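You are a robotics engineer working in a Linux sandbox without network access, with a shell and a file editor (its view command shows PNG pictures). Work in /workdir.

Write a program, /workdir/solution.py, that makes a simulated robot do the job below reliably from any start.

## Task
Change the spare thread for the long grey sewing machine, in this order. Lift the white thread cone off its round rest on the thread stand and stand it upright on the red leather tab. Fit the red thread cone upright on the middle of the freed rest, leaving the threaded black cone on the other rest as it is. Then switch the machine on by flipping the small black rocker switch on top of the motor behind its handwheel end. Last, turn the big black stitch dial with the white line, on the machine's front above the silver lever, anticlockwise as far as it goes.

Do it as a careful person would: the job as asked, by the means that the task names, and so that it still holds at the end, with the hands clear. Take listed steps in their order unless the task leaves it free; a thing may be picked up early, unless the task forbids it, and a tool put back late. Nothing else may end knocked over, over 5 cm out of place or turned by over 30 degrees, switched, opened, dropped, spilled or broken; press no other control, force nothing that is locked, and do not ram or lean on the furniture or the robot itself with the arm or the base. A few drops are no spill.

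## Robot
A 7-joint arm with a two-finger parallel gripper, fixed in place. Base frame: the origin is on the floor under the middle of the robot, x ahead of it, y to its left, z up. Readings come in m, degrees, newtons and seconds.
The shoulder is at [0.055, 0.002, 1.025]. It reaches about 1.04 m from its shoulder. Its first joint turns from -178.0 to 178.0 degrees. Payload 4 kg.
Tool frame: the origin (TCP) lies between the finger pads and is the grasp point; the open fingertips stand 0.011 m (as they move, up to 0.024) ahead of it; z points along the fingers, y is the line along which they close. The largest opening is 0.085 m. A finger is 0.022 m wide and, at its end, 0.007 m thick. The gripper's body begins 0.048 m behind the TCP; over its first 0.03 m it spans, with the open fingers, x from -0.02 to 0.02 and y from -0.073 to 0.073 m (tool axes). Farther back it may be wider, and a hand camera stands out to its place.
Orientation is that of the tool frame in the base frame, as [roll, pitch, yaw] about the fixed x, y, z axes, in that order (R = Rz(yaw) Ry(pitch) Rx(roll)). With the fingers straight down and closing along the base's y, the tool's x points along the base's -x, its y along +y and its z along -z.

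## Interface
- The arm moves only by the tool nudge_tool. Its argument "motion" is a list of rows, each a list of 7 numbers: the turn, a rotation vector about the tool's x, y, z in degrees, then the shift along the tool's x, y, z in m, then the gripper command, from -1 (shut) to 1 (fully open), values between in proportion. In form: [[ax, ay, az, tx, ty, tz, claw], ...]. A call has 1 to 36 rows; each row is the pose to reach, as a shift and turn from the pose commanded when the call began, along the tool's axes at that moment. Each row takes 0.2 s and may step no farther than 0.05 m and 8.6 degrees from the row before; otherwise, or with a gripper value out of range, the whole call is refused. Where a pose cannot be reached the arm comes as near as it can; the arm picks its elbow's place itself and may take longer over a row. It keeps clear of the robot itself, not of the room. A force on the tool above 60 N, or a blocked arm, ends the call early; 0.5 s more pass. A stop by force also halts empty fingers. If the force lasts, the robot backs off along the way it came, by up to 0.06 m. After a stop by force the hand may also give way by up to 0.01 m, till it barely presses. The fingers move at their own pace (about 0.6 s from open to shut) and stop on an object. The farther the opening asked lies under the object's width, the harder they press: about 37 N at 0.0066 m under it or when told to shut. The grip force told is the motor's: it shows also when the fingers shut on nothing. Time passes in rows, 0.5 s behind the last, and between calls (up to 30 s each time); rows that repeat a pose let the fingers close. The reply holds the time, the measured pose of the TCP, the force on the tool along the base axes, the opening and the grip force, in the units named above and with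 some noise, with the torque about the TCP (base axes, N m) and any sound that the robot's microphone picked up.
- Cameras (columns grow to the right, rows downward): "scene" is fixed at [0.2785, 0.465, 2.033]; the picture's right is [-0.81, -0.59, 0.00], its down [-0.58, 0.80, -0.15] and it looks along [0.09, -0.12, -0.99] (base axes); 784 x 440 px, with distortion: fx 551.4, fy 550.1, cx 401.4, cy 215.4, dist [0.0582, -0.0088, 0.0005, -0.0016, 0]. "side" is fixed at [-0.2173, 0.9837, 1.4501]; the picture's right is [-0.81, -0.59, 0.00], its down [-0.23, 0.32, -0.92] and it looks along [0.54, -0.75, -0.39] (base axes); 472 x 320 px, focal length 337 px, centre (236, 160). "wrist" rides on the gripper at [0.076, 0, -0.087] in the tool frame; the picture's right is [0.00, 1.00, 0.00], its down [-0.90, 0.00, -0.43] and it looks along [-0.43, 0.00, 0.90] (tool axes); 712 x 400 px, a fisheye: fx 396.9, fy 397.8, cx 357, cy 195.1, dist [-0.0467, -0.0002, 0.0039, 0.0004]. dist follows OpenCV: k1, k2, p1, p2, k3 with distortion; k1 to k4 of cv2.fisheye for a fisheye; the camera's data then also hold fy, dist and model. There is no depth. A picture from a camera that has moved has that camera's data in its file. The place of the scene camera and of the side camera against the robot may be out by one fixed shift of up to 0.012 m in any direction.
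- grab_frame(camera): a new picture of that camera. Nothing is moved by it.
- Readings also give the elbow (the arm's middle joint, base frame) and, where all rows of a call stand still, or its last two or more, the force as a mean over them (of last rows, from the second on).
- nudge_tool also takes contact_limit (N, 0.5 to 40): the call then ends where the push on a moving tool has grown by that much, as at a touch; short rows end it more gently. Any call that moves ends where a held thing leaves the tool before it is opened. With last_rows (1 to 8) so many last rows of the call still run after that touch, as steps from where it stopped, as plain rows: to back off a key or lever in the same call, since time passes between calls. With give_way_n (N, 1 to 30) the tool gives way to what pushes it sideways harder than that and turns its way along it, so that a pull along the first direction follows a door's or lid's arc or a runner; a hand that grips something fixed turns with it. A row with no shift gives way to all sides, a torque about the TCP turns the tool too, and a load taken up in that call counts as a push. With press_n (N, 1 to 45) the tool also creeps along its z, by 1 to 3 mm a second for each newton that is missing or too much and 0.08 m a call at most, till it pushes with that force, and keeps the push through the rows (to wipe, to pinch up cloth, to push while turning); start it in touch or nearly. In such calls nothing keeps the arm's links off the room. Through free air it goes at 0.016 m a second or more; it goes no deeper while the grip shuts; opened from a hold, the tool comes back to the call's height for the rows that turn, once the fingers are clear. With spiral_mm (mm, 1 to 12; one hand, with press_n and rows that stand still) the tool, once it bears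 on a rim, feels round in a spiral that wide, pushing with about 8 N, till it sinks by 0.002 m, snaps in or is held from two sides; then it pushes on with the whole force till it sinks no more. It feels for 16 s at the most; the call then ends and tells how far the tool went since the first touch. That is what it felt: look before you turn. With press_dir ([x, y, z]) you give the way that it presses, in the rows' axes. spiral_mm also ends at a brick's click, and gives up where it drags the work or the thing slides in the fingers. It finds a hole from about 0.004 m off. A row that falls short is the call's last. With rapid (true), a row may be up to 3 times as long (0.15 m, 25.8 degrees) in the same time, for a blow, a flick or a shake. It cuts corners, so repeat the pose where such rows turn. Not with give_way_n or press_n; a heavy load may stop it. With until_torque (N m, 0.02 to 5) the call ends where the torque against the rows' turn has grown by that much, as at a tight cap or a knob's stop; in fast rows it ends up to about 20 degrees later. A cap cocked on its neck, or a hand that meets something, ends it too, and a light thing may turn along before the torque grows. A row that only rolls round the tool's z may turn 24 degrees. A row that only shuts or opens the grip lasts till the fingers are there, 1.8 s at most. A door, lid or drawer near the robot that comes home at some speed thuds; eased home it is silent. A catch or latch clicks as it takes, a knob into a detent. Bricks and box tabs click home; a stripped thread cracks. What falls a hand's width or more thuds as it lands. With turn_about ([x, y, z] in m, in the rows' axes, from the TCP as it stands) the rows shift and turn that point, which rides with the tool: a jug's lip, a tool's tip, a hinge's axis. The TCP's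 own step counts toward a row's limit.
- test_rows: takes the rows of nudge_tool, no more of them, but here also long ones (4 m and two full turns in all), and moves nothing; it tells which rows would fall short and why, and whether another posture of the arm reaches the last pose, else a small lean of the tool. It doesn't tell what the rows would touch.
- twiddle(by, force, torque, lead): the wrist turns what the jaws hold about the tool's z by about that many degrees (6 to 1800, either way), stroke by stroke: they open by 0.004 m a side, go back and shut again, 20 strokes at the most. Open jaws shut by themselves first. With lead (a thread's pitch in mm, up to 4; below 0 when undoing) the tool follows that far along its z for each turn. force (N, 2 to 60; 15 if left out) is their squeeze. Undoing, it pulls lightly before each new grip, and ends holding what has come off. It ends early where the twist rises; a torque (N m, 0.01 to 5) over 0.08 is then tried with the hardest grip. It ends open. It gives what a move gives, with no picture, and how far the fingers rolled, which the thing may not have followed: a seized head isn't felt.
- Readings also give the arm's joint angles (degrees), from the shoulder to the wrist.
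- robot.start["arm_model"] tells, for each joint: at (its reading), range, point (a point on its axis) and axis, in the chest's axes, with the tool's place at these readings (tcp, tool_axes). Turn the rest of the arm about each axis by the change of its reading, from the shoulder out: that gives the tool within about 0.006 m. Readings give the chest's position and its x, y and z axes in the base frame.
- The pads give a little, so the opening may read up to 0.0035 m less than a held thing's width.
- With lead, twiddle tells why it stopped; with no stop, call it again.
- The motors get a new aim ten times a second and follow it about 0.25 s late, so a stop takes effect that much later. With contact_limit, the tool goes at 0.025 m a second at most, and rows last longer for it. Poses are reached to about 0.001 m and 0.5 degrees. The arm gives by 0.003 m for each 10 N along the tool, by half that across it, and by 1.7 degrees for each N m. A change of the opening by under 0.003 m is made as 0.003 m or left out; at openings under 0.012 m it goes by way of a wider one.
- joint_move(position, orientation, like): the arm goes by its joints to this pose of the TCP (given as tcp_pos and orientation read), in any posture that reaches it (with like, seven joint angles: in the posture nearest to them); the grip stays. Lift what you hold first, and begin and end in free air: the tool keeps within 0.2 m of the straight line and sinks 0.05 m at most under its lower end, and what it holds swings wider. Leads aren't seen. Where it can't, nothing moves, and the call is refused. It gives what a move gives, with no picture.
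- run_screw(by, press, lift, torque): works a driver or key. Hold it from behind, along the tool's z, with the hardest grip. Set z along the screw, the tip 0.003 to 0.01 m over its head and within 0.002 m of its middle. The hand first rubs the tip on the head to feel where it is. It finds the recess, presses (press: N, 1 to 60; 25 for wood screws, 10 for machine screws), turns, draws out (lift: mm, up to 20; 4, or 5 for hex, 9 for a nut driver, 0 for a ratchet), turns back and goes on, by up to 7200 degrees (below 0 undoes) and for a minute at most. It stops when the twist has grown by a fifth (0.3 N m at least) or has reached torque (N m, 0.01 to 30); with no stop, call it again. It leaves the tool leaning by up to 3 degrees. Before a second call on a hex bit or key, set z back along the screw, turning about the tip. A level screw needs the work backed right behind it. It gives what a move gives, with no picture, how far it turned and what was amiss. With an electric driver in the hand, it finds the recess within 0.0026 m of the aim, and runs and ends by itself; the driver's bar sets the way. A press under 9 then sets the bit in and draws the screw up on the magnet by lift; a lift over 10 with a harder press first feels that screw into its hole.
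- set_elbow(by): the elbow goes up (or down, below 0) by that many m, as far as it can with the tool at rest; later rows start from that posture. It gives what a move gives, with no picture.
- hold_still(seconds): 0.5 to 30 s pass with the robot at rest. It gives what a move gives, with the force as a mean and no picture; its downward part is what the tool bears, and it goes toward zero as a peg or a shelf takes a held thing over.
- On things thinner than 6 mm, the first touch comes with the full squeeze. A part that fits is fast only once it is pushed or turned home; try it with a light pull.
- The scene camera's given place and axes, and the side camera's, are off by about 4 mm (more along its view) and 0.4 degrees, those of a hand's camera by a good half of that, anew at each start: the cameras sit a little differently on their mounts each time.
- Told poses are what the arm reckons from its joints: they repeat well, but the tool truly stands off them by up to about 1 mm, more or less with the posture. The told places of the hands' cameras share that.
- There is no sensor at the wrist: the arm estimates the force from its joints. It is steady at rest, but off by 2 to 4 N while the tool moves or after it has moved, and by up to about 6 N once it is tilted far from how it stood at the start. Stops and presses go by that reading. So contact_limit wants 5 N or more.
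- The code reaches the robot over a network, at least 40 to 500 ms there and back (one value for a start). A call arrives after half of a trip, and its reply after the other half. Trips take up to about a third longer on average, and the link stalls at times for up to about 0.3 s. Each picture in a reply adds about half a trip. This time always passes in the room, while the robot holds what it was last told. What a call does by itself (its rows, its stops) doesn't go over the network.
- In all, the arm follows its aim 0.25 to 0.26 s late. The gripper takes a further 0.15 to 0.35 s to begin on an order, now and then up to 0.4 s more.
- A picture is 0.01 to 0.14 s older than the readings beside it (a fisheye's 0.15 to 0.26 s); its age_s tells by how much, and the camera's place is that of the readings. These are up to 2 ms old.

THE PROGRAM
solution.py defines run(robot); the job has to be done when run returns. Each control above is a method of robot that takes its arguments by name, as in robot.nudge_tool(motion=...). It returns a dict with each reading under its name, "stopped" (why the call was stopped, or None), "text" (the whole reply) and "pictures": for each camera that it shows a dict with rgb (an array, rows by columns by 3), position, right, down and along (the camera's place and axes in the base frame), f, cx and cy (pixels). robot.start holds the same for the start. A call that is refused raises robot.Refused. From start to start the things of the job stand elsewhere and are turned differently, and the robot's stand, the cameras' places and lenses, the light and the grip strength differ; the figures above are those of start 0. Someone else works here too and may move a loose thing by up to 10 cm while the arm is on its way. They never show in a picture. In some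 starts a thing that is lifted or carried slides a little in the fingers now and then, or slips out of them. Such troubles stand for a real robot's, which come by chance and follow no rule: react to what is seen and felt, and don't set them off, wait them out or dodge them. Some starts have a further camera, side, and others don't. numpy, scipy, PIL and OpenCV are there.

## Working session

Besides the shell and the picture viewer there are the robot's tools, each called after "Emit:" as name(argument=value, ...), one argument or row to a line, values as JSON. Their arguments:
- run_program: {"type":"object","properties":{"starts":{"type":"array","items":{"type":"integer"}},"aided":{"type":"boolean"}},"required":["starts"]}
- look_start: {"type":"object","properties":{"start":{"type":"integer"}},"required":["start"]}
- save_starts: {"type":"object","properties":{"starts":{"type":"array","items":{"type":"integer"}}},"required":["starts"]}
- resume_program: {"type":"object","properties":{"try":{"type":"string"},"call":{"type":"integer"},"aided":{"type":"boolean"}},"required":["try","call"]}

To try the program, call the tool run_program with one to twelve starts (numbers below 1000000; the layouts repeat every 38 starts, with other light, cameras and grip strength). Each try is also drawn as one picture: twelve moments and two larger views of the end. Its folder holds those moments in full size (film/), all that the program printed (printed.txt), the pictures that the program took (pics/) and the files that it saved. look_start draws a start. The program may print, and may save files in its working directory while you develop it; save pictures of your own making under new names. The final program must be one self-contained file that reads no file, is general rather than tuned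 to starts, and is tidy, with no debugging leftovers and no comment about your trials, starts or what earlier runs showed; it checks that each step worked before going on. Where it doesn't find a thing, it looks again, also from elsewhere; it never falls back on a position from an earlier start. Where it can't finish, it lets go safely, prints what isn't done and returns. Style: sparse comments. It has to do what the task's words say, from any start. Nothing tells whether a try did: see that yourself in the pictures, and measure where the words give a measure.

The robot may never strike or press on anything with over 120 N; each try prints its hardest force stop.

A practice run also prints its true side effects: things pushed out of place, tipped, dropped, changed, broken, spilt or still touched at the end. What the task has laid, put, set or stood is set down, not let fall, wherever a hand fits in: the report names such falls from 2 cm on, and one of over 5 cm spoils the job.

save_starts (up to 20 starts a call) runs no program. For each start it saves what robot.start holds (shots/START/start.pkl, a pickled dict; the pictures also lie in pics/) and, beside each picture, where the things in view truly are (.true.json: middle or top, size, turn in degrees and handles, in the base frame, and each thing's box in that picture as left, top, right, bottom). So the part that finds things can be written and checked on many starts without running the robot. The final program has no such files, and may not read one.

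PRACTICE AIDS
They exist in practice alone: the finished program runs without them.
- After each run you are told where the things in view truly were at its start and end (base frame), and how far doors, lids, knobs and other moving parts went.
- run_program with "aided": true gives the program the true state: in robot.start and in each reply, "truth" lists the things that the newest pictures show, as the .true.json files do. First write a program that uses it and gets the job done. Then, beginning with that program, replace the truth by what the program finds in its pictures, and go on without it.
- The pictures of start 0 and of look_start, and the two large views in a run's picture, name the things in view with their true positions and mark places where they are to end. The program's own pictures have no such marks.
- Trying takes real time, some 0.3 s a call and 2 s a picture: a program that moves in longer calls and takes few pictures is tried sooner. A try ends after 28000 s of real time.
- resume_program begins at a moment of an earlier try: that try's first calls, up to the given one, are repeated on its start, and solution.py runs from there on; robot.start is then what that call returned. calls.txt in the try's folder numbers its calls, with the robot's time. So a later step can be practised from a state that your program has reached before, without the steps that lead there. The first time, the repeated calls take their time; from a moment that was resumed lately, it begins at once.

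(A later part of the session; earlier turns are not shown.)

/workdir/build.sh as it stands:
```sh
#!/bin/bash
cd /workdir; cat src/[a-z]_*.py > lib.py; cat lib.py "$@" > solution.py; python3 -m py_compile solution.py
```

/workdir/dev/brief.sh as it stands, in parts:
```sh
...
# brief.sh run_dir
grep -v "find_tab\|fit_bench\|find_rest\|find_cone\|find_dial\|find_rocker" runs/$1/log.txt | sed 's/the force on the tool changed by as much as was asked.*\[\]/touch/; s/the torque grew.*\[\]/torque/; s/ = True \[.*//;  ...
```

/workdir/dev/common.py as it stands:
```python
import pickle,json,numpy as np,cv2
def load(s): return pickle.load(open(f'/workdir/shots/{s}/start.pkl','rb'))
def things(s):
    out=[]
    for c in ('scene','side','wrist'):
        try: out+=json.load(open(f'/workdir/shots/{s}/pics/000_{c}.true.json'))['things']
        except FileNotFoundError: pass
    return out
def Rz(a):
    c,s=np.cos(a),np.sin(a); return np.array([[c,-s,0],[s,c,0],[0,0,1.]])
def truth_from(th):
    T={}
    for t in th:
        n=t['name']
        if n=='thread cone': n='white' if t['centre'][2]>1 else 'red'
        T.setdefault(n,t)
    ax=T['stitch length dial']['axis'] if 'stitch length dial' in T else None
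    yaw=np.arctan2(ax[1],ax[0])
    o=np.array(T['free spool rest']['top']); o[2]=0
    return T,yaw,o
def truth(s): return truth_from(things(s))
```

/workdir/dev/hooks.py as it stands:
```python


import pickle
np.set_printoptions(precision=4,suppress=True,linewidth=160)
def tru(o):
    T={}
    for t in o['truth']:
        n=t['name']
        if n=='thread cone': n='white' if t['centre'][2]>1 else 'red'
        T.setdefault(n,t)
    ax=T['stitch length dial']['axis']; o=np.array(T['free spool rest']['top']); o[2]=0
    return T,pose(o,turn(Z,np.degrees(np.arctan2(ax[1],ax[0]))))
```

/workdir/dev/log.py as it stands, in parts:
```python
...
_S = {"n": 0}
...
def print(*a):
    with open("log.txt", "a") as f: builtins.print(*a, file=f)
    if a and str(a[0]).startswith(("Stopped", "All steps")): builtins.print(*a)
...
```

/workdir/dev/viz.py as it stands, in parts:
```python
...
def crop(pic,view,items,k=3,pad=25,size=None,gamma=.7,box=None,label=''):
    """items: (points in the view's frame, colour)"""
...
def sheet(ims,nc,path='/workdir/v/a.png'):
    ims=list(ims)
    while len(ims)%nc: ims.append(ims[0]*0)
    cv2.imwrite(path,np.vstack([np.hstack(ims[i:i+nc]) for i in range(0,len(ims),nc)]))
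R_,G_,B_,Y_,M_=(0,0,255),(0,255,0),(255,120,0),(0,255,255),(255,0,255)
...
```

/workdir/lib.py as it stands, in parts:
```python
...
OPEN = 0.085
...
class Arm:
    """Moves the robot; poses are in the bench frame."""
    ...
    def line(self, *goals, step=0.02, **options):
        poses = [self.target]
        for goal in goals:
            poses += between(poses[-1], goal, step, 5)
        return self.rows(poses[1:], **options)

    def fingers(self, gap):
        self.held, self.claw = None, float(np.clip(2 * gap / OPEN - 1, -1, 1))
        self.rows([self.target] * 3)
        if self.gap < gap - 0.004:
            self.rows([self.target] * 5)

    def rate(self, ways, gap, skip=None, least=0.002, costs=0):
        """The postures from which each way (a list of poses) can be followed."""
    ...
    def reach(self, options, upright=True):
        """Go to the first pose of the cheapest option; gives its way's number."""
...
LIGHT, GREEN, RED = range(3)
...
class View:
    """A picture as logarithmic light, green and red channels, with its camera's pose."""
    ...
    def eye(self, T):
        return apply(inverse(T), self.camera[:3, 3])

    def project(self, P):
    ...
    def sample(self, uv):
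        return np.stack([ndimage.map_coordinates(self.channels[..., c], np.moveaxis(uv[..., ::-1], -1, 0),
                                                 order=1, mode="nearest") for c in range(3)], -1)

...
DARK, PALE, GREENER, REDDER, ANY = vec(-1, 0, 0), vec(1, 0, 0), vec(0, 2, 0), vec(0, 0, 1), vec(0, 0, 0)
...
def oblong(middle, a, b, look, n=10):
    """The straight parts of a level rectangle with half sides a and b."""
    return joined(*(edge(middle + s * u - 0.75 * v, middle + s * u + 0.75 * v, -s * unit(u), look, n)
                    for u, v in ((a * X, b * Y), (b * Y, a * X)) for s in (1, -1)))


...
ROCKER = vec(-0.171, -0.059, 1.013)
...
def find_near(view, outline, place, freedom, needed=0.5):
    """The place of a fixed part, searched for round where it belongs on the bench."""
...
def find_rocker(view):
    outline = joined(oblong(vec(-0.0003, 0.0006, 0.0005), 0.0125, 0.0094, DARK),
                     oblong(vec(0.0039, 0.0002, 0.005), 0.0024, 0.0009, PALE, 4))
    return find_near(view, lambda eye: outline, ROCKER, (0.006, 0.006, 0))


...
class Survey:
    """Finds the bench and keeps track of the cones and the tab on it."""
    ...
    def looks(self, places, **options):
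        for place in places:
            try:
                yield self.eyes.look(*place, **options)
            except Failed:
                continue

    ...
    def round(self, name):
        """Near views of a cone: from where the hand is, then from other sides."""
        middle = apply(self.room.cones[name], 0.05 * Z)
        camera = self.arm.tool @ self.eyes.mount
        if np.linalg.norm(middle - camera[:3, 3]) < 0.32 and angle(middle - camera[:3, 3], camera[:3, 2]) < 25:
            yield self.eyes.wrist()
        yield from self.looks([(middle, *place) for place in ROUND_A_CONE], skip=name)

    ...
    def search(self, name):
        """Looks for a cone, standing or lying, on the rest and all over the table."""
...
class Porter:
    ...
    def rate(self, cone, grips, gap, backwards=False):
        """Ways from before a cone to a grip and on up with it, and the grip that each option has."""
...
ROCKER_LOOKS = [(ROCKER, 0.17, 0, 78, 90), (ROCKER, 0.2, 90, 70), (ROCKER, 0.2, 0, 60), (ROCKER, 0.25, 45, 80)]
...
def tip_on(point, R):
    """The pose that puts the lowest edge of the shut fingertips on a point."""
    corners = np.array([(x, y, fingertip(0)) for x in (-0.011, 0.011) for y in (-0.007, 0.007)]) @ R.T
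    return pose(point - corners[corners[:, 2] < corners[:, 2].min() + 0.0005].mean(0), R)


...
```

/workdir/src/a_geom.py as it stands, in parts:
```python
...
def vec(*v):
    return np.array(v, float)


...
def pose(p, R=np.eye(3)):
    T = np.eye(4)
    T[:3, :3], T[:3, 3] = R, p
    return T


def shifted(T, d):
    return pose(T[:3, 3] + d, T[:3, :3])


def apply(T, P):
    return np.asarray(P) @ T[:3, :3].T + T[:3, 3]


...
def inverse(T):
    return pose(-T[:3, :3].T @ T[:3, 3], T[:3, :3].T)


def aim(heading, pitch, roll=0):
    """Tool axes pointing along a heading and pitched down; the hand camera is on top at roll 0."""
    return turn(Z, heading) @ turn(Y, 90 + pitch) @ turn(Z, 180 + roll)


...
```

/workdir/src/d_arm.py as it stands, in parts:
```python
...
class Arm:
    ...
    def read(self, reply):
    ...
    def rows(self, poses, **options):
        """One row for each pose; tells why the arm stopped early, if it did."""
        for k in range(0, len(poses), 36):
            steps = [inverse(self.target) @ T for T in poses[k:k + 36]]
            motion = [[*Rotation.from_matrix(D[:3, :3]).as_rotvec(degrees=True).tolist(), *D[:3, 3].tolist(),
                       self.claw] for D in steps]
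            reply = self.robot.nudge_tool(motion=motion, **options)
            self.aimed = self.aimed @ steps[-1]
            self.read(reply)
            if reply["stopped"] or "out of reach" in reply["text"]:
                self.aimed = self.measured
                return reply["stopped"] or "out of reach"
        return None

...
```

```bash
cd /workdir && cat >> dev/viz.py <<'E'
def rec(run,tag):
    d=pickle.load(open(f'/workdir/runs/{run}/{tag}.pkl','rb')); v=View(d['pic'],d['camera']); h,w=v.blind.shape
    v.blind=np.unpackbits(d['blind'])[:h*w].reshape(h,w)>0; d['view']=v; return d
def truth(d,name):
    return [dict(t,p=apply(inverse(d['bench']),t.get('pivot',t.get('centre',t.get('top'))))) for t in d['truth'] or [] if name in t['name']]
def tags(run,pattern):
    import re
    return [m.group(1) for l in open(f'/workdir/runs/{run}/log.txt') if re.search(pattern,l) for m in [re.search(r'((wrist|scene)\d+)',l)] if m]
E
cat > dev/t11.py <<'E'
from viz import *
ims=[]
for run in sorted(glob.glob('/workdir/runs/010_*')):
    run=run.split('/')[-1]
    for tag in tags(run,'find_rocker'):
        d=rec(run,tag); t=truth(d,'switch')[0]; r=find_rocker(d['view']); print(run,tag,'true',t['p']*1000,'err',(r-t['p'])*1000,t['now'])
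        box=[r+vec(x,y,0) for x in(-.0125,.0125) for y in(-.0094,.0094)]
        ims.append(crop(d['pic'],d['view'],[(np.array(box),G_),(t['p'][None],R_)],size=(250,250),pad=14,gamma=.45,label=run[9:]+tag))
sheet(ims,5)
E
cd dev && python3 t11.py; grep -n "find_tab\|find_cone.*white" ../runs/010_start5/log.txt | cut -c1-100
```

```text
010_start0 wrist12 true [-171.1  -59.4 1013. ] err [-0.   0.1  0. ] -12.0
010_start0 wrist13 true [-171.1  -59.4 1013. ] err [-0.1 -0.   0. ] -12.0
010_start1 wrist12 true [-169.4  -58.  1013. ] err [-0.8  0.2  0. ] -12.0
010_start3 wrist12 true [-170.7  -58.3 1013. ] err [-0.3 -0.4  0. ] -12.0
010_start4 wrist12 true [-171.3  -58.8 1013. ] err [-0.4 -0.2  0. ] -12.0
010_start5 wrist23 true [-171.9  -58.4 1013. ] err [ 1.4 -0.8  0. ] -12.0
010_start5 wrist24 true [-171.9  -58.4 1013. ] err [1.1 0.6 0. ] -12.0
010_start6 wrist12 true [-170.   -58.7 1013. ] err [-0.6 -0.2  0. ] -12.0
010_start7 wrist21 true [-170.6  -59.6 1013. ] err [-0.8 -0.1  0. ] -12.0
010_start8 wrist12 true [-169.9  -57.2 1013. ] err [-0.3  0.2  0. ] -12.0
3:   0.0   find_tab  = [-457.4,-342.8,823.0]@21.4 [0.1s]
7:  13.1   find_cone wrist03 white = ([-3.8,-1.0,1053.0]@0.0, 0.96) [0.4s]
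12:  25.1   find_cone wrist04 white = ([-1.2,0.4,1053.0]@0.0, 0.86) [0.1s]
13:  27.6   find_cone wrist05 white = ([-0.7,0.2,1053.0]@0.0, 0.86) [0.1s]
18:  41.6   find_tab wrist06 = None [0.0s]
20:  41.6   find_tab scene07 = None [0.0s]
23:  57.9   find_cone wrist08 white = ([-456.8,-345.2,821.5]@0.0, 0.70) [0.3s]
24:  57.9   find_tab wrist08 = [-471.5,-374.2,823.0]@111.5 [0.1s]
28:  63.7   find_cone wrist09 white = ([-456.8,-345.3,821.5]@0.0, 0.66) [0.1s]
29:  66.2   find_cone wrist10 white = ([-456.7,-344.5,821.5]@0.0, 0.76) [0.1s]
34:  75.8   find_tab wrist11 = None [0.0s]
36:  75.8   find_tab scene12 = None [0.0s]
39:  92.3   find_cone wrist13 white = ([-472.0,-375.3,821.5]@0.0, 0.67) [0.3s]
40:  92.3   find_tab wrist13 = [-456.2,-341.2,823.0]@22.9 [0.1s]
44:  98.3   find_cone wrist14 white = ([-472.0,-375.8,821.5]@0.0, 0.76) [0.1s]
45: 100.8   find_cone wrist15 white = ([-471.8,-374.5,821.5]@0.0, 0.69) [0.1s]
50: 110.7   find_tab wrist16 = None [0.0s]
52: 110.7   find_tab scene17 = None [0.0s]
55: 127.0   find_cone wrist18 white = ([-456.4,-342.1,821.5]@0.0, 0.79) [0.3s]
56: 127.0   find_tab wrist18 = None [0.1s]
58: 132.7   find_cone wrist19 white = ([-457.6,-340.1,821.5]@0.0, 0.97) [0.3s]
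59: 132.7   find_tab wrist19 = [-457.9,-344.2,823.0]@21.9 [0.1s]
95: 306.0   find_cone wrist28 white = ([-457.5,-339.4,821.5]@0.0, 0.96) [0.3s]
96: 306.0   find_tab wrist28 = [-457.9,-343.4,823.0]@22.0 [0.1s]
```

View /workdir/v/a.png

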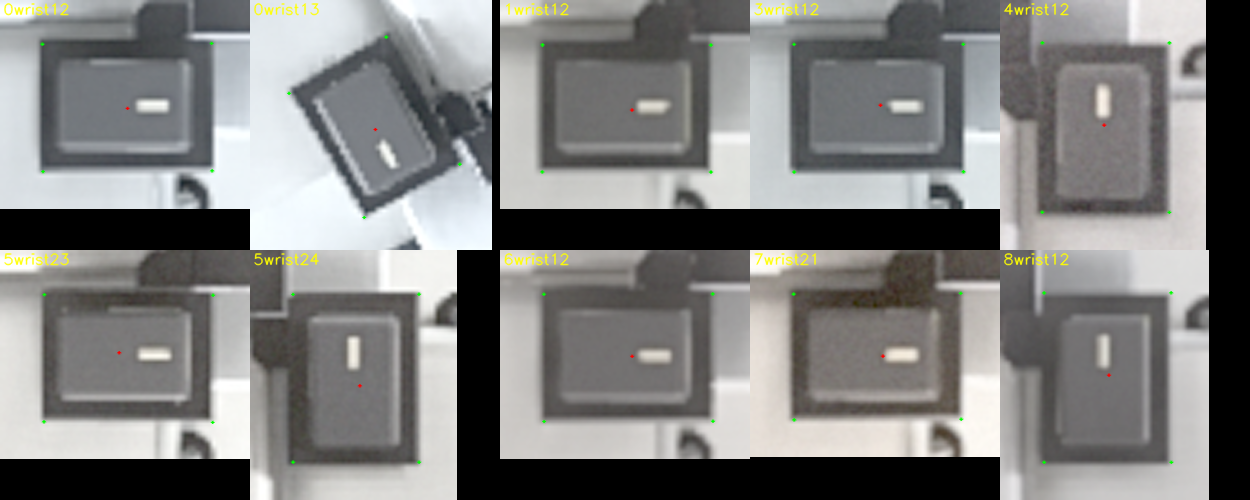

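```bash
cd /workdir && cat > dev/x7.py <<'E'
def run(robot):
    T,B=tru(robot.start); a=Arm(robot); a.room.bench=B
    a.room.cones={n:pose(apply(inverse(B),T[n]['centre'])-Z*.0675) for n in('red','white')}
    s=Survey(a); rk=apply(inverse(B),T['machine power switch']['pivot'])
    def press(R,off,slant,most=35):
        touch=tip_on(rk+vec(off,0,.0053),R); d=vec(np.sin(np.radians(slant)),0,-np.cos(np.radians(slant)))
        a.line(shifted(touch,-.004*d+.008*Z),shifted(touch,-.004*d)); idle=a.force; F=[]; n=0
        for depth in np.arange(-.002,.025,.001):
            st=a.line(shifted(touch,depth*d)); f=a.force-idle; F.append((round(f[0]),round(f[2])))
            n+=a.reply['text'].count('click')
            if n or st or np.linalg.norm(f)>most: break
        a.line(shifted(a.target,.02*Z),step=.005); m=a.reply['text'].count('click')
        return n,m,round(depth*1000),F
    def pic(name):
        a.fingers(OPEN); v=next(s.looks(ROCKER_LOOKS)); out(name,v.tag,[t['now'] for t in _S['last']['truth'] if 'switch' in t['name']]); a.fingers(0)
    def out(*x): print(*x)
    pic('first')
    for roll in (0,90):
        def go():
            ways=[[shifted(tip_on(rk,aim(0,70,r)),h*Z) for h in(.06,.03,.02)] for r in(roll,roll+180)]
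            return ways[a.reach(a.rate(ways,0))][0][:3,:3]
        R=go()
        for slant,offs in((30,(.002,.004,.006,.008,.010)),(0,(.006,.008))):
            for off in offs:
                r=press(R,off,slant); out('PRESS roll',roll,'slant',slant,'off',off,*r)
                if (r[0]+r[1])%2:
                    if off==.006 and slant: pic('on'); R=go()
                    b=press(R,-.007,-30); 
                    if (b[0]+b[1])%2==0: out('BACK FAILED',*b); return
E
./build.sh dev/log.py dev/hooks.py dev/x7.py
```

```text
(no output)
```

Emit:
run_program(
  starts=[1,5],
  aided=true,
)

```text
start 1: the program crashed; ended at 63 s after 43 calls; force stops 0; side effects: power switch is still touched; picture: runs/011_start1/film.png
truly, at the start (base frame, m): thread cone middle [0.614, 0.566, 1.12], turned 90.0 degrees; leather tab middle [0.212, 0.309, 0.821], turned -130.0 degrees; thread cone middle [0.23, 0.186, 0.887], turned -136.0 degrees; free spool rest top [0.614, 0.566, 1.053], turned 90.0 degrees; machine power switch middle [0.443, 0.507, 1.015], turned to -12.0 degrees (shut -12.0, open 12.0); stitch length dial middle [0.298, 0.575, 0.925], turned to 60.0 degrees (shut 0.0, open 120.0); handwheel middle [0.362, 0.388, 0.984], turned to 0.0 degrees (shut 0.0, open 360.0); winder tension knob middle [0.396, 0.634, 1.077], turned to 90.0 degrees (shut 0.0, open 180.0); oil reservoir lid middle [0.283, 0.465, 0.886], turned to -0.0 degrees (shut 0.0, open 110.0)
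truly, at the end (base frame, m): thread cone middle [0.614, 0.566, 1.12], turned 90.0 degrees; leather tab middle [0.212, 0.309, 0.821], turned -130.0 degrees; thread cone middle [0.23, 0.186, 0.887], turned -136.0 degrees; free spool rest top [0.614, 0.566, 1.053], turned 90.0 degrees; machine power switch middle [0.443, 0.507, 1.015], turned to 12.0 degrees (shut -12.0, open 12.0); stitch length dial middle [0.298, 0.575, 0.925], turned to 60.0 degrees (shut 0.0, open 120.0); winder tension knob middle [0.396, 0.634, 1.077], turned to 90.0 degrees (shut 0.0, open 180.0); handwheel middle [0.362, 0.388, 0.984], turned to 0.0 degrees (shut 0.0, open 360.0); oil reservoir lid middle [0.283, 0.465, 0.886], turned to -0.0 degrees (shut 0.0, open 110.0); wound bobbin middle [0.372, 0.729, 1.05], turned 90.0 degrees; oily tissue middle [0.467, 0.636, 0.841], its own corners [[0.546, 0.535, 0.847], [0.481, 0.759, 0.848], [0.382, 0.731, 0.84], [0.458, 0.519, 0.881]], 90% lying open; bobbin winder latch middle [0.387, 0.75, 1.05], turned to 0.0 degrees (shut 0.0, open 46.0); reverse lever middle [0.278, 0.575, 0.871], turned to -0.0 degrees (shut 0.0, open 22.0); cone holder peg middle [0.575, 0.606, 0.839], turned 90.0 degrees; threaded cone middle [0.68, 0.39, 1.121], turned 90.0 degrees; slate webbing roll middle [0.652, 0.495, 0.854], turned 90.0 degrees
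truly, parts that move: machine power switch turns from -12 (shut) to 12 (open) degrees: -12 at the start, -12 to 12 on the way, 12 at the end; stitch length dial turns from 0 (shut) to 120 (open) degrees: 60 at the start, 60 to 60 on the way, 60 at the end; handwheel turns from 0 (shut) to 360 (open) degrees: 0 at the start, 0 to 0 on the way, 0 at the end; winder tension knob turns from 0 (shut) to 180 (open) degrees: 90 at the start, 90 to 90 on the way, 90 at the end; oil reservoir lid turns from 0 (shut) to 110 (open) degrees: -0 at the start, -0 to -0 on the way, -0 at the end; bobbin winder latch turns from 0 (shut) to 46 (open) degrees: 0 at the start, 0 to 0 on the way, 0 at the end; reverse lever turns from 0 (shut) to 22 (open) degrees: -0 at the start, -0 to -0 on the way, -0 at the end
Traceback (most recent call last):
  File "solution.py", line 1521, in run
    b=press(R,-.007,-30);
  File "solution.py", line 1502, in press
    st=a.line(shifted(touch,depth*d)); f=a.force-idle; F.append((round(f[0]),round(f[2])))
  File "solution.py", line 445, in line
    poses += between(poses[-1], goal, step, 5)
             ~~~~~~~^^^^^^^^^^^^^^^^^^^^^^^^^^
  File "solution.py", line 80, in between
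    w = Rotation.from_matrix(A[:3, :3].T @ B[:3, :3]).as_rotvec()
        ~~~~~~~~~~~~~~~~~~~~^^^^^^^^^^^^^^^^^^^^^^^^^
  File "scipy/spatial/transform/_rotation.pyx", line 1143, in scipy.spatial.transform._rotation.Rotation.from_matrix
ValueError: Non-positive determinant (left-handed or null coordinate frame) in rotation matrix 0: [[ 0. -0. -0.]
 [-0.  0.  0.]
 [-0.  0.  0.]].

start 5: the program crashed; ended at 43 s after 43 calls; force stops 0; side effects: none; picture: runs/011_start5/film.png
truly, at the start (base frame, m): thread cone middle [0.799, -0.211, 1.12], turned 45.0 degrees; leather tab middle [0.234, -0.131, 0.821], turned -113.0 degrees; thread cone middle [0.505, -0.448, 0.887], turned -170.0 degrees; free spool rest top [0.799, -0.211, 1.053], turned 45.0 degrees; machine power switch middle [0.636, -0.131, 1.015], turned to -12.0 degrees (shut -12.0, open 12.0); stitch length dial middle [0.582, 0.019, 0.925], turned to 60.0 degrees (shut 0.0, open 120.0); handwheel middle [0.495, -0.159, 0.984], turned to 0.0 degrees (shut 0.0, open 360.0)
truly, at the end (base frame, m): thread cone middle [0.799, -0.211, 1.12], turned 45.0 degrees; leather tab middle [0.234, -0.131, 0.821], turned -113.0 degrees; thread cone middle [0.505, -0.448, 0.887], turned -170.0 degrees; free spool rest top [0.799, -0.211, 1.053], turned 45.0 degrees; machine power switch middle [0.637, -0.132, 1.015], turned to 12.0 degrees (shut -12.0, open 12.0); stitch length dial middle [0.582, 0.019, 0.925], turned to 60.0 degrees (shut 0.0, open 120.0); winder tension knob middle [0.693, -0.008, 1.077], turned to 90.0 degrees (shut 0.0, open 180.0); handwheel middle [0.495, -0.159, 0.984], turned to 0.0 degrees (shut 0.0, open 360.0); wound bobbin middle [0.743, 0.075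, 1.05], turned 45.0 degrees; bobbin winder latch middle [0.769, 0.079, 1.05], turned to 0.0 degrees (shut 0.0, open 46.0); oil reservoir lid middle [0.493, -0.048, 0.886], turned to -0.0 degrees (shut 0.0, open 110.0); oily tissue middle [0.745, -0.058, 0.841], its own corners [[0.729, -0.185, 0.847], [0.842, 0.019, 0.848], [0.752, 0.069, 0.84], [0.656, -0.134, 0.881]], 90% lying open; reverse lever middle [0.568, 0.033, 0.871], turned to -0.0 degrees (shut 0.0, open 22.0); threaded cone middle [0.721, -0.382, 1.121], turned 45.0 degrees; cone holder peg middle [0.8, -0.155, 0.839], turned 45.0 degrees; slate webbing roll middle [0.776, -0.288, 0.854], turned 45.0 degrees
truly, parts that move: machine power switch turns from -12 (shut) to 12 (open) degrees: -12 at the start, -12 to 12 on the way, 12 at the end; stitch length dial turns from 0 (shut) to 120 (open) degrees: 60 at the start, 60 to 60 on the way, 60 at the end; handwheel turns from 0 (shut) to 360 (open) degrees: 0 at the start, 0 to 0 on the way, 0 at the end; oil reservoir lid turns from 0 (shut) to 110 (open) degrees: -0 at the start, -0 to -0 on the way, -0 at the end; winder tension knob turns from 0 (shut) to 180 (open) degrees: 90 at the start, 90 to 90 on the way, 90 at the end; reverse lever turns from 0 (shut) to 22 (open) degrees: -0 at the start, -0 to -0 on the way, -0 at the end; bobbin winder latch turns from 0 (shut) to 46 (open) degrees: 0 at the start, 0 to 0 on the way, 0 at the end
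Traceback (most recent call last):
  File "solution.py", line 1521, in run
    b=press(R,-.007,-30);
  File "solution.py", line 1500, in press
    a.line(shifted(touch,-.004*d+.008*Z),shifted(touch,-.004*d)); idle=a.force; F=[]; n=0
    ~~~~~~^^^^^^^^^^^^^^^^^^^^^^^^^^^^^^^^^^^^^^^^^^^^^^^^^^^^^^
  File "solution.py", line 446, in line
    return self.rows(poses[1:], **options)
           ~~~~~~~~~^^^^^^^^^^^^^^^^^^^^^^
  File "solution.py", line 432, in rows
    motion = [[*Rotation.from_matrix(D[:3, :3]).as_rotvec(degrees=True).tolist(), *D[:3, 3].tolist(),
                ~~~~~~~~~~~~~~~~~~~~^^^^^^^^^^^
  File "scipy/spatial/transform/_rotation.pyx", line 1143, in scipy.spatial.transform._rotation.Rotation.from_matrix
ValueError: Non-positive determinant (left-handed or null coordinate frame) in rotation matrix 0: [[  2.0834  15.6783  11.605 ]
 [ 15.6783 120.2682  91.095 ]
 [ 11.605   91.095   70.8448]].
```

```bash
cd /workdir && for s in 1 5; do grep "PRESS\|BACK\|^on\|^first" runs/011_start$s/log.txt | sed 's/, /,/g' | cut -c1-260; echo; done
```

```text
first wrist01 [-12.0]
PRESS roll 0 slant 30 off 0.002 1 0 8 [(0,0),(1,-1),(0,-2),(0,-2),(-1,-2),(-2,0),(-2,0),(-4,2),(-4,3),(-3,1),(-3,3)]
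PRESS roll 0 slant 30 off 0.004 1 0 6 [(1,1),(-1,-1),(0,0),(0,0),(0,1),(-1,4),(-2,5),(-3,5),(-1,3)]

first wrist01 [-12.0]
PRESS roll 0 slant 30 off 0.002 1 0 10 [(0,0),(-1,0),(0,2),(-2,4),(-2,5),(-4,5),(-4,6),(-5,8),(-7,9),(-7,11),(-9,12),(-9,13),(-3,10)]
PRESS roll 0 slant 30 off 0.004 1 0 8 [(0,0),(0,0),(-1,2),(-1,3),(-3,5),(-4,6),(-5,8),(-7,9),(-6,9),(-7,11),(-2,10)]
```

```bash
cd /workdir && python3 - <<'E'
p='src/d_arm.py'; s=open(p).read()
s=s.replace('''            steps = [inverse(self.target) @ T for T in poses[k:k + 36]]
''','''            batch = poses[k:k + 36]
            steps = [inverse(self.target) @ T for T in batch]
''').replace('self.aimed = self.aimed @ steps[-1]','self.aimed = self.bench @ batch[-1]')
open(p,'w').write(s)
E
./build.sh dev/log.py dev/hooks.py dev/x7.py
```

```text
(no output)
```

Emit:
run_program(
  starts=[1,5],
  aided=true,
)

```text
start 1: the program ran to its end; ended at 550 s after 401 calls; force stops 0; side effects: none; picture: runs/012_start1/film.png
truly, at the start (base frame, m): thread cone middle [0.614, 0.566, 1.12], turned 90.0 degrees; leather tab middle [0.212, 0.309, 0.821], turned -130.0 degrees; thread cone middle [0.23, 0.186, 0.887], turned -136.0 degrees; free spool rest top [0.614, 0.566, 1.053], turned 90.0 degrees; machine power switch middle [0.443, 0.507, 1.015], turned to -12.0 degrees (shut -12.0, open 12.0); stitch length dial middle [0.298, 0.575, 0.925], turned to 60.0 degrees (shut 0.0, open 120.0); handwheel middle [0.362, 0.388, 0.984], turned to 0.0 degrees (shut 0.0, open 360.0); winder tension knob middle [0.396, 0.634, 1.077], turned to 90.0 degrees (shut 0.0, open 180.0); oil reservoir lid middle [0.283, 0.465, 0.886], turned to -0.0 degrees (shut 0.0, open 110.0)
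truly, at the end (base frame, m): thread cone middle [0.614, 0.566, 1.12], turned 90.0 degrees; leather tab middle [0.212, 0.309, 0.821], turned -130.0 degrees; thread cone middle [0.23, 0.186, 0.887], turned -136.0 degrees; free spool rest top [0.614, 0.566, 1.053], turned 90.0 degrees; machine power switch middle [0.443, 0.507, 1.015], turned to -12.0 degrees (shut -12.0, open 12.0); stitch length dial middle [0.298, 0.575, 0.925], turned to 60.0 degrees (shut 0.0, open 120.0); winder tension knob middle [0.396, 0.634, 1.077], turned to 90.0 degrees (shut 0.0, open 180.0); handwheel middle [0.362, 0.388, 0.984], turned to 0.0 degrees (shut 0.0, open 360.0); wound bobbin middle [0.372, 0.729, 1.05], turned 90.0 degrees; oil reservoir lid middle [0.283, 0.465, 0.886], turned to -0.0 degrees (shut 0.0, open 110.0); bobbin winder latch middle [0.387, 0.75, 1.05], turned to 0.0 degrees (shut 0.0, open 46.0); reverse lever middle [0.278, 0.575, 0.871], turned to -0.0 degrees (shut 0.0, open 22.0); oily tissue middle [0.467, 0.636, 0.841], its own corners [[0.546, 0.535, 0.847], [0.481, 0.759, 0.848], [0.382, 0.731, 0.84], [0.458, 0.519, 0.881]], 90% lying open; threaded cone middle [0.68, 0.39, 1.121], turned 90.0 degrees; cone holder peg middle [0.575, 0.606, 0.839], turned 90.0 degrees; thin cord middle [0.295, 0.628, 0.824]
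truly, parts that move: machine power switch turns from -12 (shut) to 12 (open) degrees: -12 at the start, -12 to 12 on the way, -12 at the end; stitch length dial turns from 0 (shut) to 120 (open) degrees: 60 at the start, 60 to 60 on the way, 60 at the end; handwheel turns from 0 (shut) to 360 (open) degrees: 0 at the start, 0 to 0 on the way, 0 at the end; winder tension knob turns from 0 (shut) to 180 (open) degrees: 90 at the start, 90 to 90 on the way, 90 at the end; oil reservoir lid turns from 0 (shut) to 110 (open) degrees: -0 at the start, -0 to -0 on the way, -0 at the end; bobbin winder latch turns from 0 (shut) to 46 (open) degrees: 0 at the start, 0 to 0 on the way, 0 at the end; reverse lever turns from 0 (shut) to 22 (open) degrees: -0 at the start, -0 to -0 on the way, -0 at the end

start 5: the program ran to its end; ended at 346 s after 372 calls; force stops 0; side effects: none; picture: runs/012_start5/film.png
truly, at the start (base frame, m): thread cone middle [0.799, -0.211, 1.12], turned 45.0 degrees; leather tab middle [0.234, -0.131, 0.821], turned -113.0 degrees; thread cone middle [0.505, -0.448, 0.887], turned -170.0 degrees; free spool rest top [0.799, -0.211, 1.053], turned 45.0 degrees; machine power switch middle [0.636, -0.131, 1.015], turned to -12.0 degrees (shut -12.0, open 12.0); stitch length dial middle [0.582, 0.019, 0.925], turned to 60.0 degrees (shut 0.0, open 120.0); handwheel middle [0.495, -0.159, 0.984], turned to 0.0 degrees (shut 0.0, open 360.0)
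truly, at the end (base frame, m): thread cone middle [0.799, -0.211, 1.12], turned 45.0 degrees; leather tab middle [0.234, -0.131, 0.821], turned -113.0 degrees; thread cone middle [0.505, -0.448, 0.887], turned -170.0 degrees; free spool rest top [0.799, -0.211, 1.053], turned 45.0 degrees; machine power switch middle [0.636, -0.131, 1.015], turned to -12.0 degrees (shut -12.0, open 12.0); stitch length dial middle [0.582, 0.019, 0.925], turned to 60.0 degrees (shut 0.0, open 120.0); winder tension knob middle [0.693, -0.008, 1.077], turned to 90.0 degrees (shut 0.0, open 180.0); handwheel middle [0.495, -0.159, 0.984], turned to 0.0 degrees (shut 0.0, open 360.0); oil reservoir lid middle [0.493, -0.048, 0.886], turned to -0.0 degrees (shut 0.0, open 110.0); wound bobbin middle [0.743, 0.075, 1.05], turned 45.0 degrees; reverse lever middle [0.568, 0.033, 0.871], turned to -0.0 degrees (shut 0.0, open 22.0); oily tissue middle [0.745, -0.058, 0.841], its own corners [[0.729, -0.185, 0.847], [0.842, 0.019, 0.848], [0.752, 0.069, 0.84], [0.656, -0.134, 0.881]], 90% lying open; bobbin winder latch middle [0.769, 0.079, 1.05], turned to 0.0 degrees (shut 0.0, open 46.0); cone holder peg middle [0.8, -0.155, 0.839], turned 45.0 degrees; thin cord middle [0.617, 0.058, 0.824]; thin cord middle [0.617, 0.06, 0.823]
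truly, parts that move: machine power switch turns from -12 (shut) to 12 (open) degrees: -12 at the start, -12 to 12 on the way, -12 at the end; stitch length dial turns from 0 (shut) to 120 (open) degrees: 60 at the start, 60 to 60 on the way, 60 at the end; handwheel turns from 0 (shut) to 360 (open) degrees: 0 at the start, 0 to 0 on the way, 0 at the end; oil reservoir lid turns from 0 (shut) to 110 (open) degrees: -0 at the start, -0 to -0 on the way, -0 at the end; winder tension knob turns from 0 (shut) to 180 (open) degrees: 90 at the start, 90 to 90 on the way, 90 at the end; reverse lever turns from 0 (shut) to 22 (open) degrees: -0 at the start, -0 to -0 on the way, -0 at the end; bobbin winder latch turns from 0 (shut) to 46 (open) degrees: 0 at the start, 0 to 0 on the way, 0 at the end
```

```bash
cd /workdir && for s in 1 5; do grep "PRESS\|BACK\|^on\|^first" runs/012_start$s/log.txt | sed 's/, /,/g' | cut -c1-220; echo; done
```

```text
first wrist01 [-12.0]
PRESS roll 0 slant 30 off 0.002 1 0 7 [(0,1),(1,0),(0,0),(-1,1),(-2,3),(-2,4),(-4,4),(-4,6),(-5,7),(-3,6)]
PRESS roll 0 slant 30 off 0.004 1 0 5 [(0,0),(-1,-1),(-2,0),(-2,1),(-3,3),(-2,4),(-4,5),(-3,5)]
PRESS roll 0 slant 30 off 0.006 1 0 4 [(1,0),(2,1),(2,2),(0,3),(0,4),(0,6),(1,3)]
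on wrist02 [12.0]
PRESS roll 0 slant 30 off 0.008 0 0 25 [(0,-1),(0,-1),(-1,-1),(-1,-1),(1,0),(-1,0),(0,1),(0,1),(0,2),(0,2),(0,3),(-1,5),(-1,6),(-3,8),(-3,9),(-4,10),(-4,10),(-5,12),(-6,13),(-6,14),(0,1),(0,0),(-1,0),(-1,0),(-1,0),(-2,-1
PRESS roll 0 slant 30 off 0.01 0 0 25 [(0,2),(0,3),(1,2),(0,1),(1,1),(2,1),(1,2),(0,2),(1,3),(1,2),(2,2),(0,2),(1,3),(0,1),(0,1),(-1,1),(-1,0),(1,-1),(0,0),(0,-1),(-1,1),(-2,1),(0,0),(0,0),(-1,0),(-2,-1),(-2,0),(-3,3)]
PRESS roll 0 slant 0 off 0.006 1 0 5 [(-2,-1),(-2,-2),(-2,0),(-2,2),(-2,2),(-2,3),(-2,4),(0,2)]
PRESS roll 0 slant 0 off 0.008 0 0 25 [(0,0),(1,0),(1,0),(1,0),(1,0),(1,1),(1,2),(2,2),(3,2),(2,4),(2,4),(2,6),(2,6),(2,7),(2,8),(2,9),(2,10),(2,12),(2,13),(2,14),(2,15),(1,16),(1,18),(1,19),(1,20),(1,21),(1,22),(-1,23)]
PRESS roll 90 slant 30 off 0.002 1 0 7 [(0,2),(0,3),(1,2),(1,1),(0,2),(0,3),(-1,4),(-1,6),(-3,6),(-1,5)]
PRESS roll 90 slant 30 off 0.004 1 0 5 [(1,-1),(1,-1),(0,-2),(0,-1),(1,0),(-1,1),(-2,2),(-1,1)]
PRESS roll 90 slant 30 off 0.006 1 0 12 [(0,0),(1,0),(1,1),(1,1),(1,1),(2,2),(2,2),(2,2),(2,1),(0,4),(0,6),(0,6),(0,7),(-2,8),(0,6)]
on wrist03 [12.0]
PRESS roll 90 slant 30 off 0.008 1 0 11 [(-1,2),(-1,2),(0,2),(0,1),(0,0),(1,0),(0,1),(0,2),(0,2),(-1,4),(-1,5),(-2,7),(-2,8),(0,7)]
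PRESS roll 90 slant 30 off 0.01 1 0 10 [(0,-1),(0,0),(0,0),(0,0),(1,0),(1,1),(2,1),(2,1),(1,1),(0,2),(-1,4),(-2,5),(0,1)]
PRESS roll 90 slant 0 off 0.006 1 1 24 [(0,0),(1,0),(1,1),(0,-1),(2,1),(2,2),(2,4),(2,4),(2,6),(2,6),(4,2),(5,3),(5,4),(5,5),(5,6),(5,8),(5,9),(5,10),(5,11),(4,11),(4,12),(4,14),(4,15),(4,16),(2,18),(4,19),(3,16)]
PRESS roll 90 slant 0 off 0.008 1 0 20 [(-2,1),(-2,1),(-2,1),(-2,1),(-2,2),(-2,2),(-1,3),(-2,2),(-1,2),(-1,2),(0,1),(0,2),(1,4),(1,4),(-1,6),(-1,6),(-1,8),(-1,9),(-1,10),(-1,11),(-1,13),(-2,14),(3,13)]

first wrist01 [-12.0]
PRESS roll 0 slant 30 off 0.002 1 0 10 [(0,0),(0,0),(-1,1),(-3,3),(-3,3),(-4,5),(-5,6),(-6,7),(-7,9),(-9,10),(-9,12),(-9,13),(-3,10)]
PRESS roll 0 slant 30 off 0.004 1 0 7 [(0,0),(0,0),(-1,1),(-3,3),(-3,4),(-5,6),(-5,6),(-6,7),(-7,9),(-3,8)]
PRESS roll 0 slant 30 off 0.006 1 0 5 [(0,0),(0,1),(-2,2),(-2,4),(-3,5),(-4,6),(-6,8),(-2,6)]
on wrist02 [12.0]
PRESS roll 0 slant 30 off 0.008 1 0 4 [(0,0),(-1,2),(-3,4),(-3,3),(-3,5),(-5,6),(-1,4)]
PRESS roll 0 slant 30 off 0.01 1 0 2 [(0,1),(-2,2),(-3,4),(-3,5),(-1,3)]
PRESS roll 0 slant 0 off 0.006 1 0 11 [(0,0),(0,1),(0,2),(0,4),(0,5),(0,7),(0,8),(0,9),(0,11),(-1,12),(0,12),(-1,13),(-1,14),(2,12)]
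PRESS roll 0 slant 0 off 0.008 1 0 8 [(0,0),(0,0),(0,2),(0,3),(0,4),(0,5),(0,7),(0,8),(-1,9),(-1,11),(1,8)]
PRESS roll 90 slant 30 off 0.002 1 0 7 [(0,0),(0,0),(0,2),(0,2),(-1,4),(-2,6),(-4,6),(-4,7),(-6,8),(-2,7)]
PRESS roll 90 slant 30 off 0.004 1 0 5 [(0,0),(0,0),(-1,1),(0,2),(-2,4),(-3,5),(-4,7),(-1,4)]
PRESS roll 90 slant 30 off 0.006 1 0 4 [(0,0),(0,0),(-1,0),(-2,2),(-3,3),(-3,4),(-2,3)]
on wrist03 [12.0]
PRESS roll 90 slant 30 off 0.008 1 0 11 [(0,0),(-1,2),(2,3),(3,4),(3,4),(3,3),(1,3),(1,3),(1,4),(-1,6),(-1,7),(-4,8),(-4,10),(-1,9)]
PRESS roll 90 slant 30 off 0.01 1 0 9 [(1,0),(1,0),(0,0),(1,0),(0,0),(0,0),(-1,2),(-2,3),(-2,3),(-4,5),(-5,6),(-1,4)]
PRESS roll 90 slant 0 off 0.006 1 0 8 [(0,0),(0,0),(0,2),(0,3),(0,3),(0,4),(-1,6),(-1,7),(-1,8),(1,6),(1,7)]
PRESS roll 90 slant 0 off 0.008 1 0 23 [(0,0),(0,1),(1,1),(2,2),(3,3),(3,3),(4,4),(4,4),(3,4),(3,6),(3,7),(4,8),(4,8),(5,10),(5,10),(3,11),(3,12),(3,14),(2,15),(2,16),(2,18),(2,19),(1,20),(1,21),(1,23),(6,21)]
BACK FAILED 0 0 25 [(0,0),(0,0),(0,0),(0,0),(0,0),(0,0),(0,-1),(0,-1),(0,1),(1,1),(0,3),(1,4),(1,4),(1,5),(1,6),(2,7),(2,8),(3,9),(3,10),(3,12),(2,12),(2,13),(4,13),(4,14),(3,15),(4,16),(4,17),(5,18)]
```

```bash
cd /workdir/dev && cat > t11.py <<'E'
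from viz import *
ims=[]
L=[(r,f'wrist0{k}') for r in('012_start1','012_start5') for k in(1,2,3)]+[(r.split('/')[-1],t) for r in sorted(glob.glob('/workdir/runs/010_*')) for t in tags(r.split('/')[-1],'find_rocker')]
for run,tag in L:
    d=rec(run,tag); t=truth(d,'switch')[0]; v=d['view']
    bez=oblong(vec(-0.0003, 0.0006, 0.0005), 0.0125, 0.0094, DARK)
    r=find_near(v,lambda e:bez,ROCKER,(.006,.006,0))
    P=r+np.array([(x,y,.0045) for y in np.linspace(-.003,.003,13) for x in np.linspace(-.002,.011,53)])
    l=v.sample(v.project(P))[:,LIGHT]; w=np.clip(l-(np.median(l)+l.max())/2,0,None); m=np.average(P,0,w)-r
    print(run,tag,'err',(r-t['p'])*1000,t['now'],'mark',m*1000,round(l.max()-np.median(l),2),'eye',v.eye(pose(r))*1000)
    box=[r+vec(x,y,0) for x in(-.0125,.0125) for y in(-.0094,.0094)]
    if len(ims)<6: ims.append(crop(d['pic'],v,[(np.array(box),G_)],size=(200,200),pad=10,gamma=.45,label=f"{run[9:]} {t['now']}"))
sheet(ims,6)
E
python3 t11.py
```

```text
012_start1 wrist01 err [-0.9  0.4  0. ] -12.0 mark [3.9 0.  4.5] 1.16 eye [-17.2  30.8 166.2]
012_start1 wrist02 err [-0.7  0.4  0. ] 12.0 mark [5.6 0.4 4.5] 1.11 eye [-16.8  30.2 166.6]
012_start1 wrist03 err [-1.5  0.8  0. ] 12.0 mark [5.5 0.4 4.5] 1.13 eye [  2.2  -1.4 169.7]
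012_start5 wrist01 err [0.8 4.1 0. ] -12.0 mark [ 3.7 -3.   4.5] 1.1 eye [ -0.2  -4.1 170.3]
012_start5 wrist02 err [0.8 3.8 0. ] 12.0 mark [ 5.6 -3.   4.5] 0.97 eye [ -0.5  -4.1 169.8]
012_start5 wrist03 err [ 1.1 -0.1  0. ] 12.0 mark [5.6 0.5 4.5] 1.12 eye [ -0.1  -0.4 170. ]
010_start0 wrist12 err [0.1 0.1 0. ] -12.0 mark [3.6 0.3 4.5] 1.27 eye [ -0.2   0.8 170. ]
010_start0 wrist13 err [-0.1 -0.   0. ] -12.0 mark [4.  0.1 4.5] 1.18 eye [-30.4  18.6 166.6]
010_start1 wrist12 err [-0.8  0.2  0. ] -12.0 mark [3.7 0.3 4.5] 1.11 eye [ -0.3  -1.4 170.6]
010_start3 wrist12 err [-0.2 -0.7  0. ] -12.0 mark [3.8 0.6 4.5] 1.21 eye [ -0.2   0.  169.9]
010_start4 wrist12 err [-0.3 -0.4  0. ] -12.0 mark [3.6 0.6 4.5] 1.21 eye [  0.   -0.3 170.2]
010_start5 wrist23 err [ 1.4 -0.9  0. ] -12.0 mark [3.7 0.6 4.5] 1.23 eye [  0.1   0.3 170.4]
010_start5 wrist24 err [1.3 0.4 0. ] -12.0 mark [3.5 0.5 4.5] 1.27 eye [ -0.4  -1.9 169.7]
010_start6 wrist12 err [-0.5  3.6  0. ] -12.0 mark [ 3.8 -3.   4.5] 0.94 eye [  0.2  -4.  170.3]
010_start7 wrist21 err [-0.8 -0.1  0. ] -12.0 mark [3.6 0.3 4.5] 1.2 eye [  1.2   0.7 170.2]
010_start8 wrist12 err [-0.3  0.1  0. ] -12.0 mark [3.7 0.5 4.5] 1.07 eye [ -1.   -1.4 170.1]
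```

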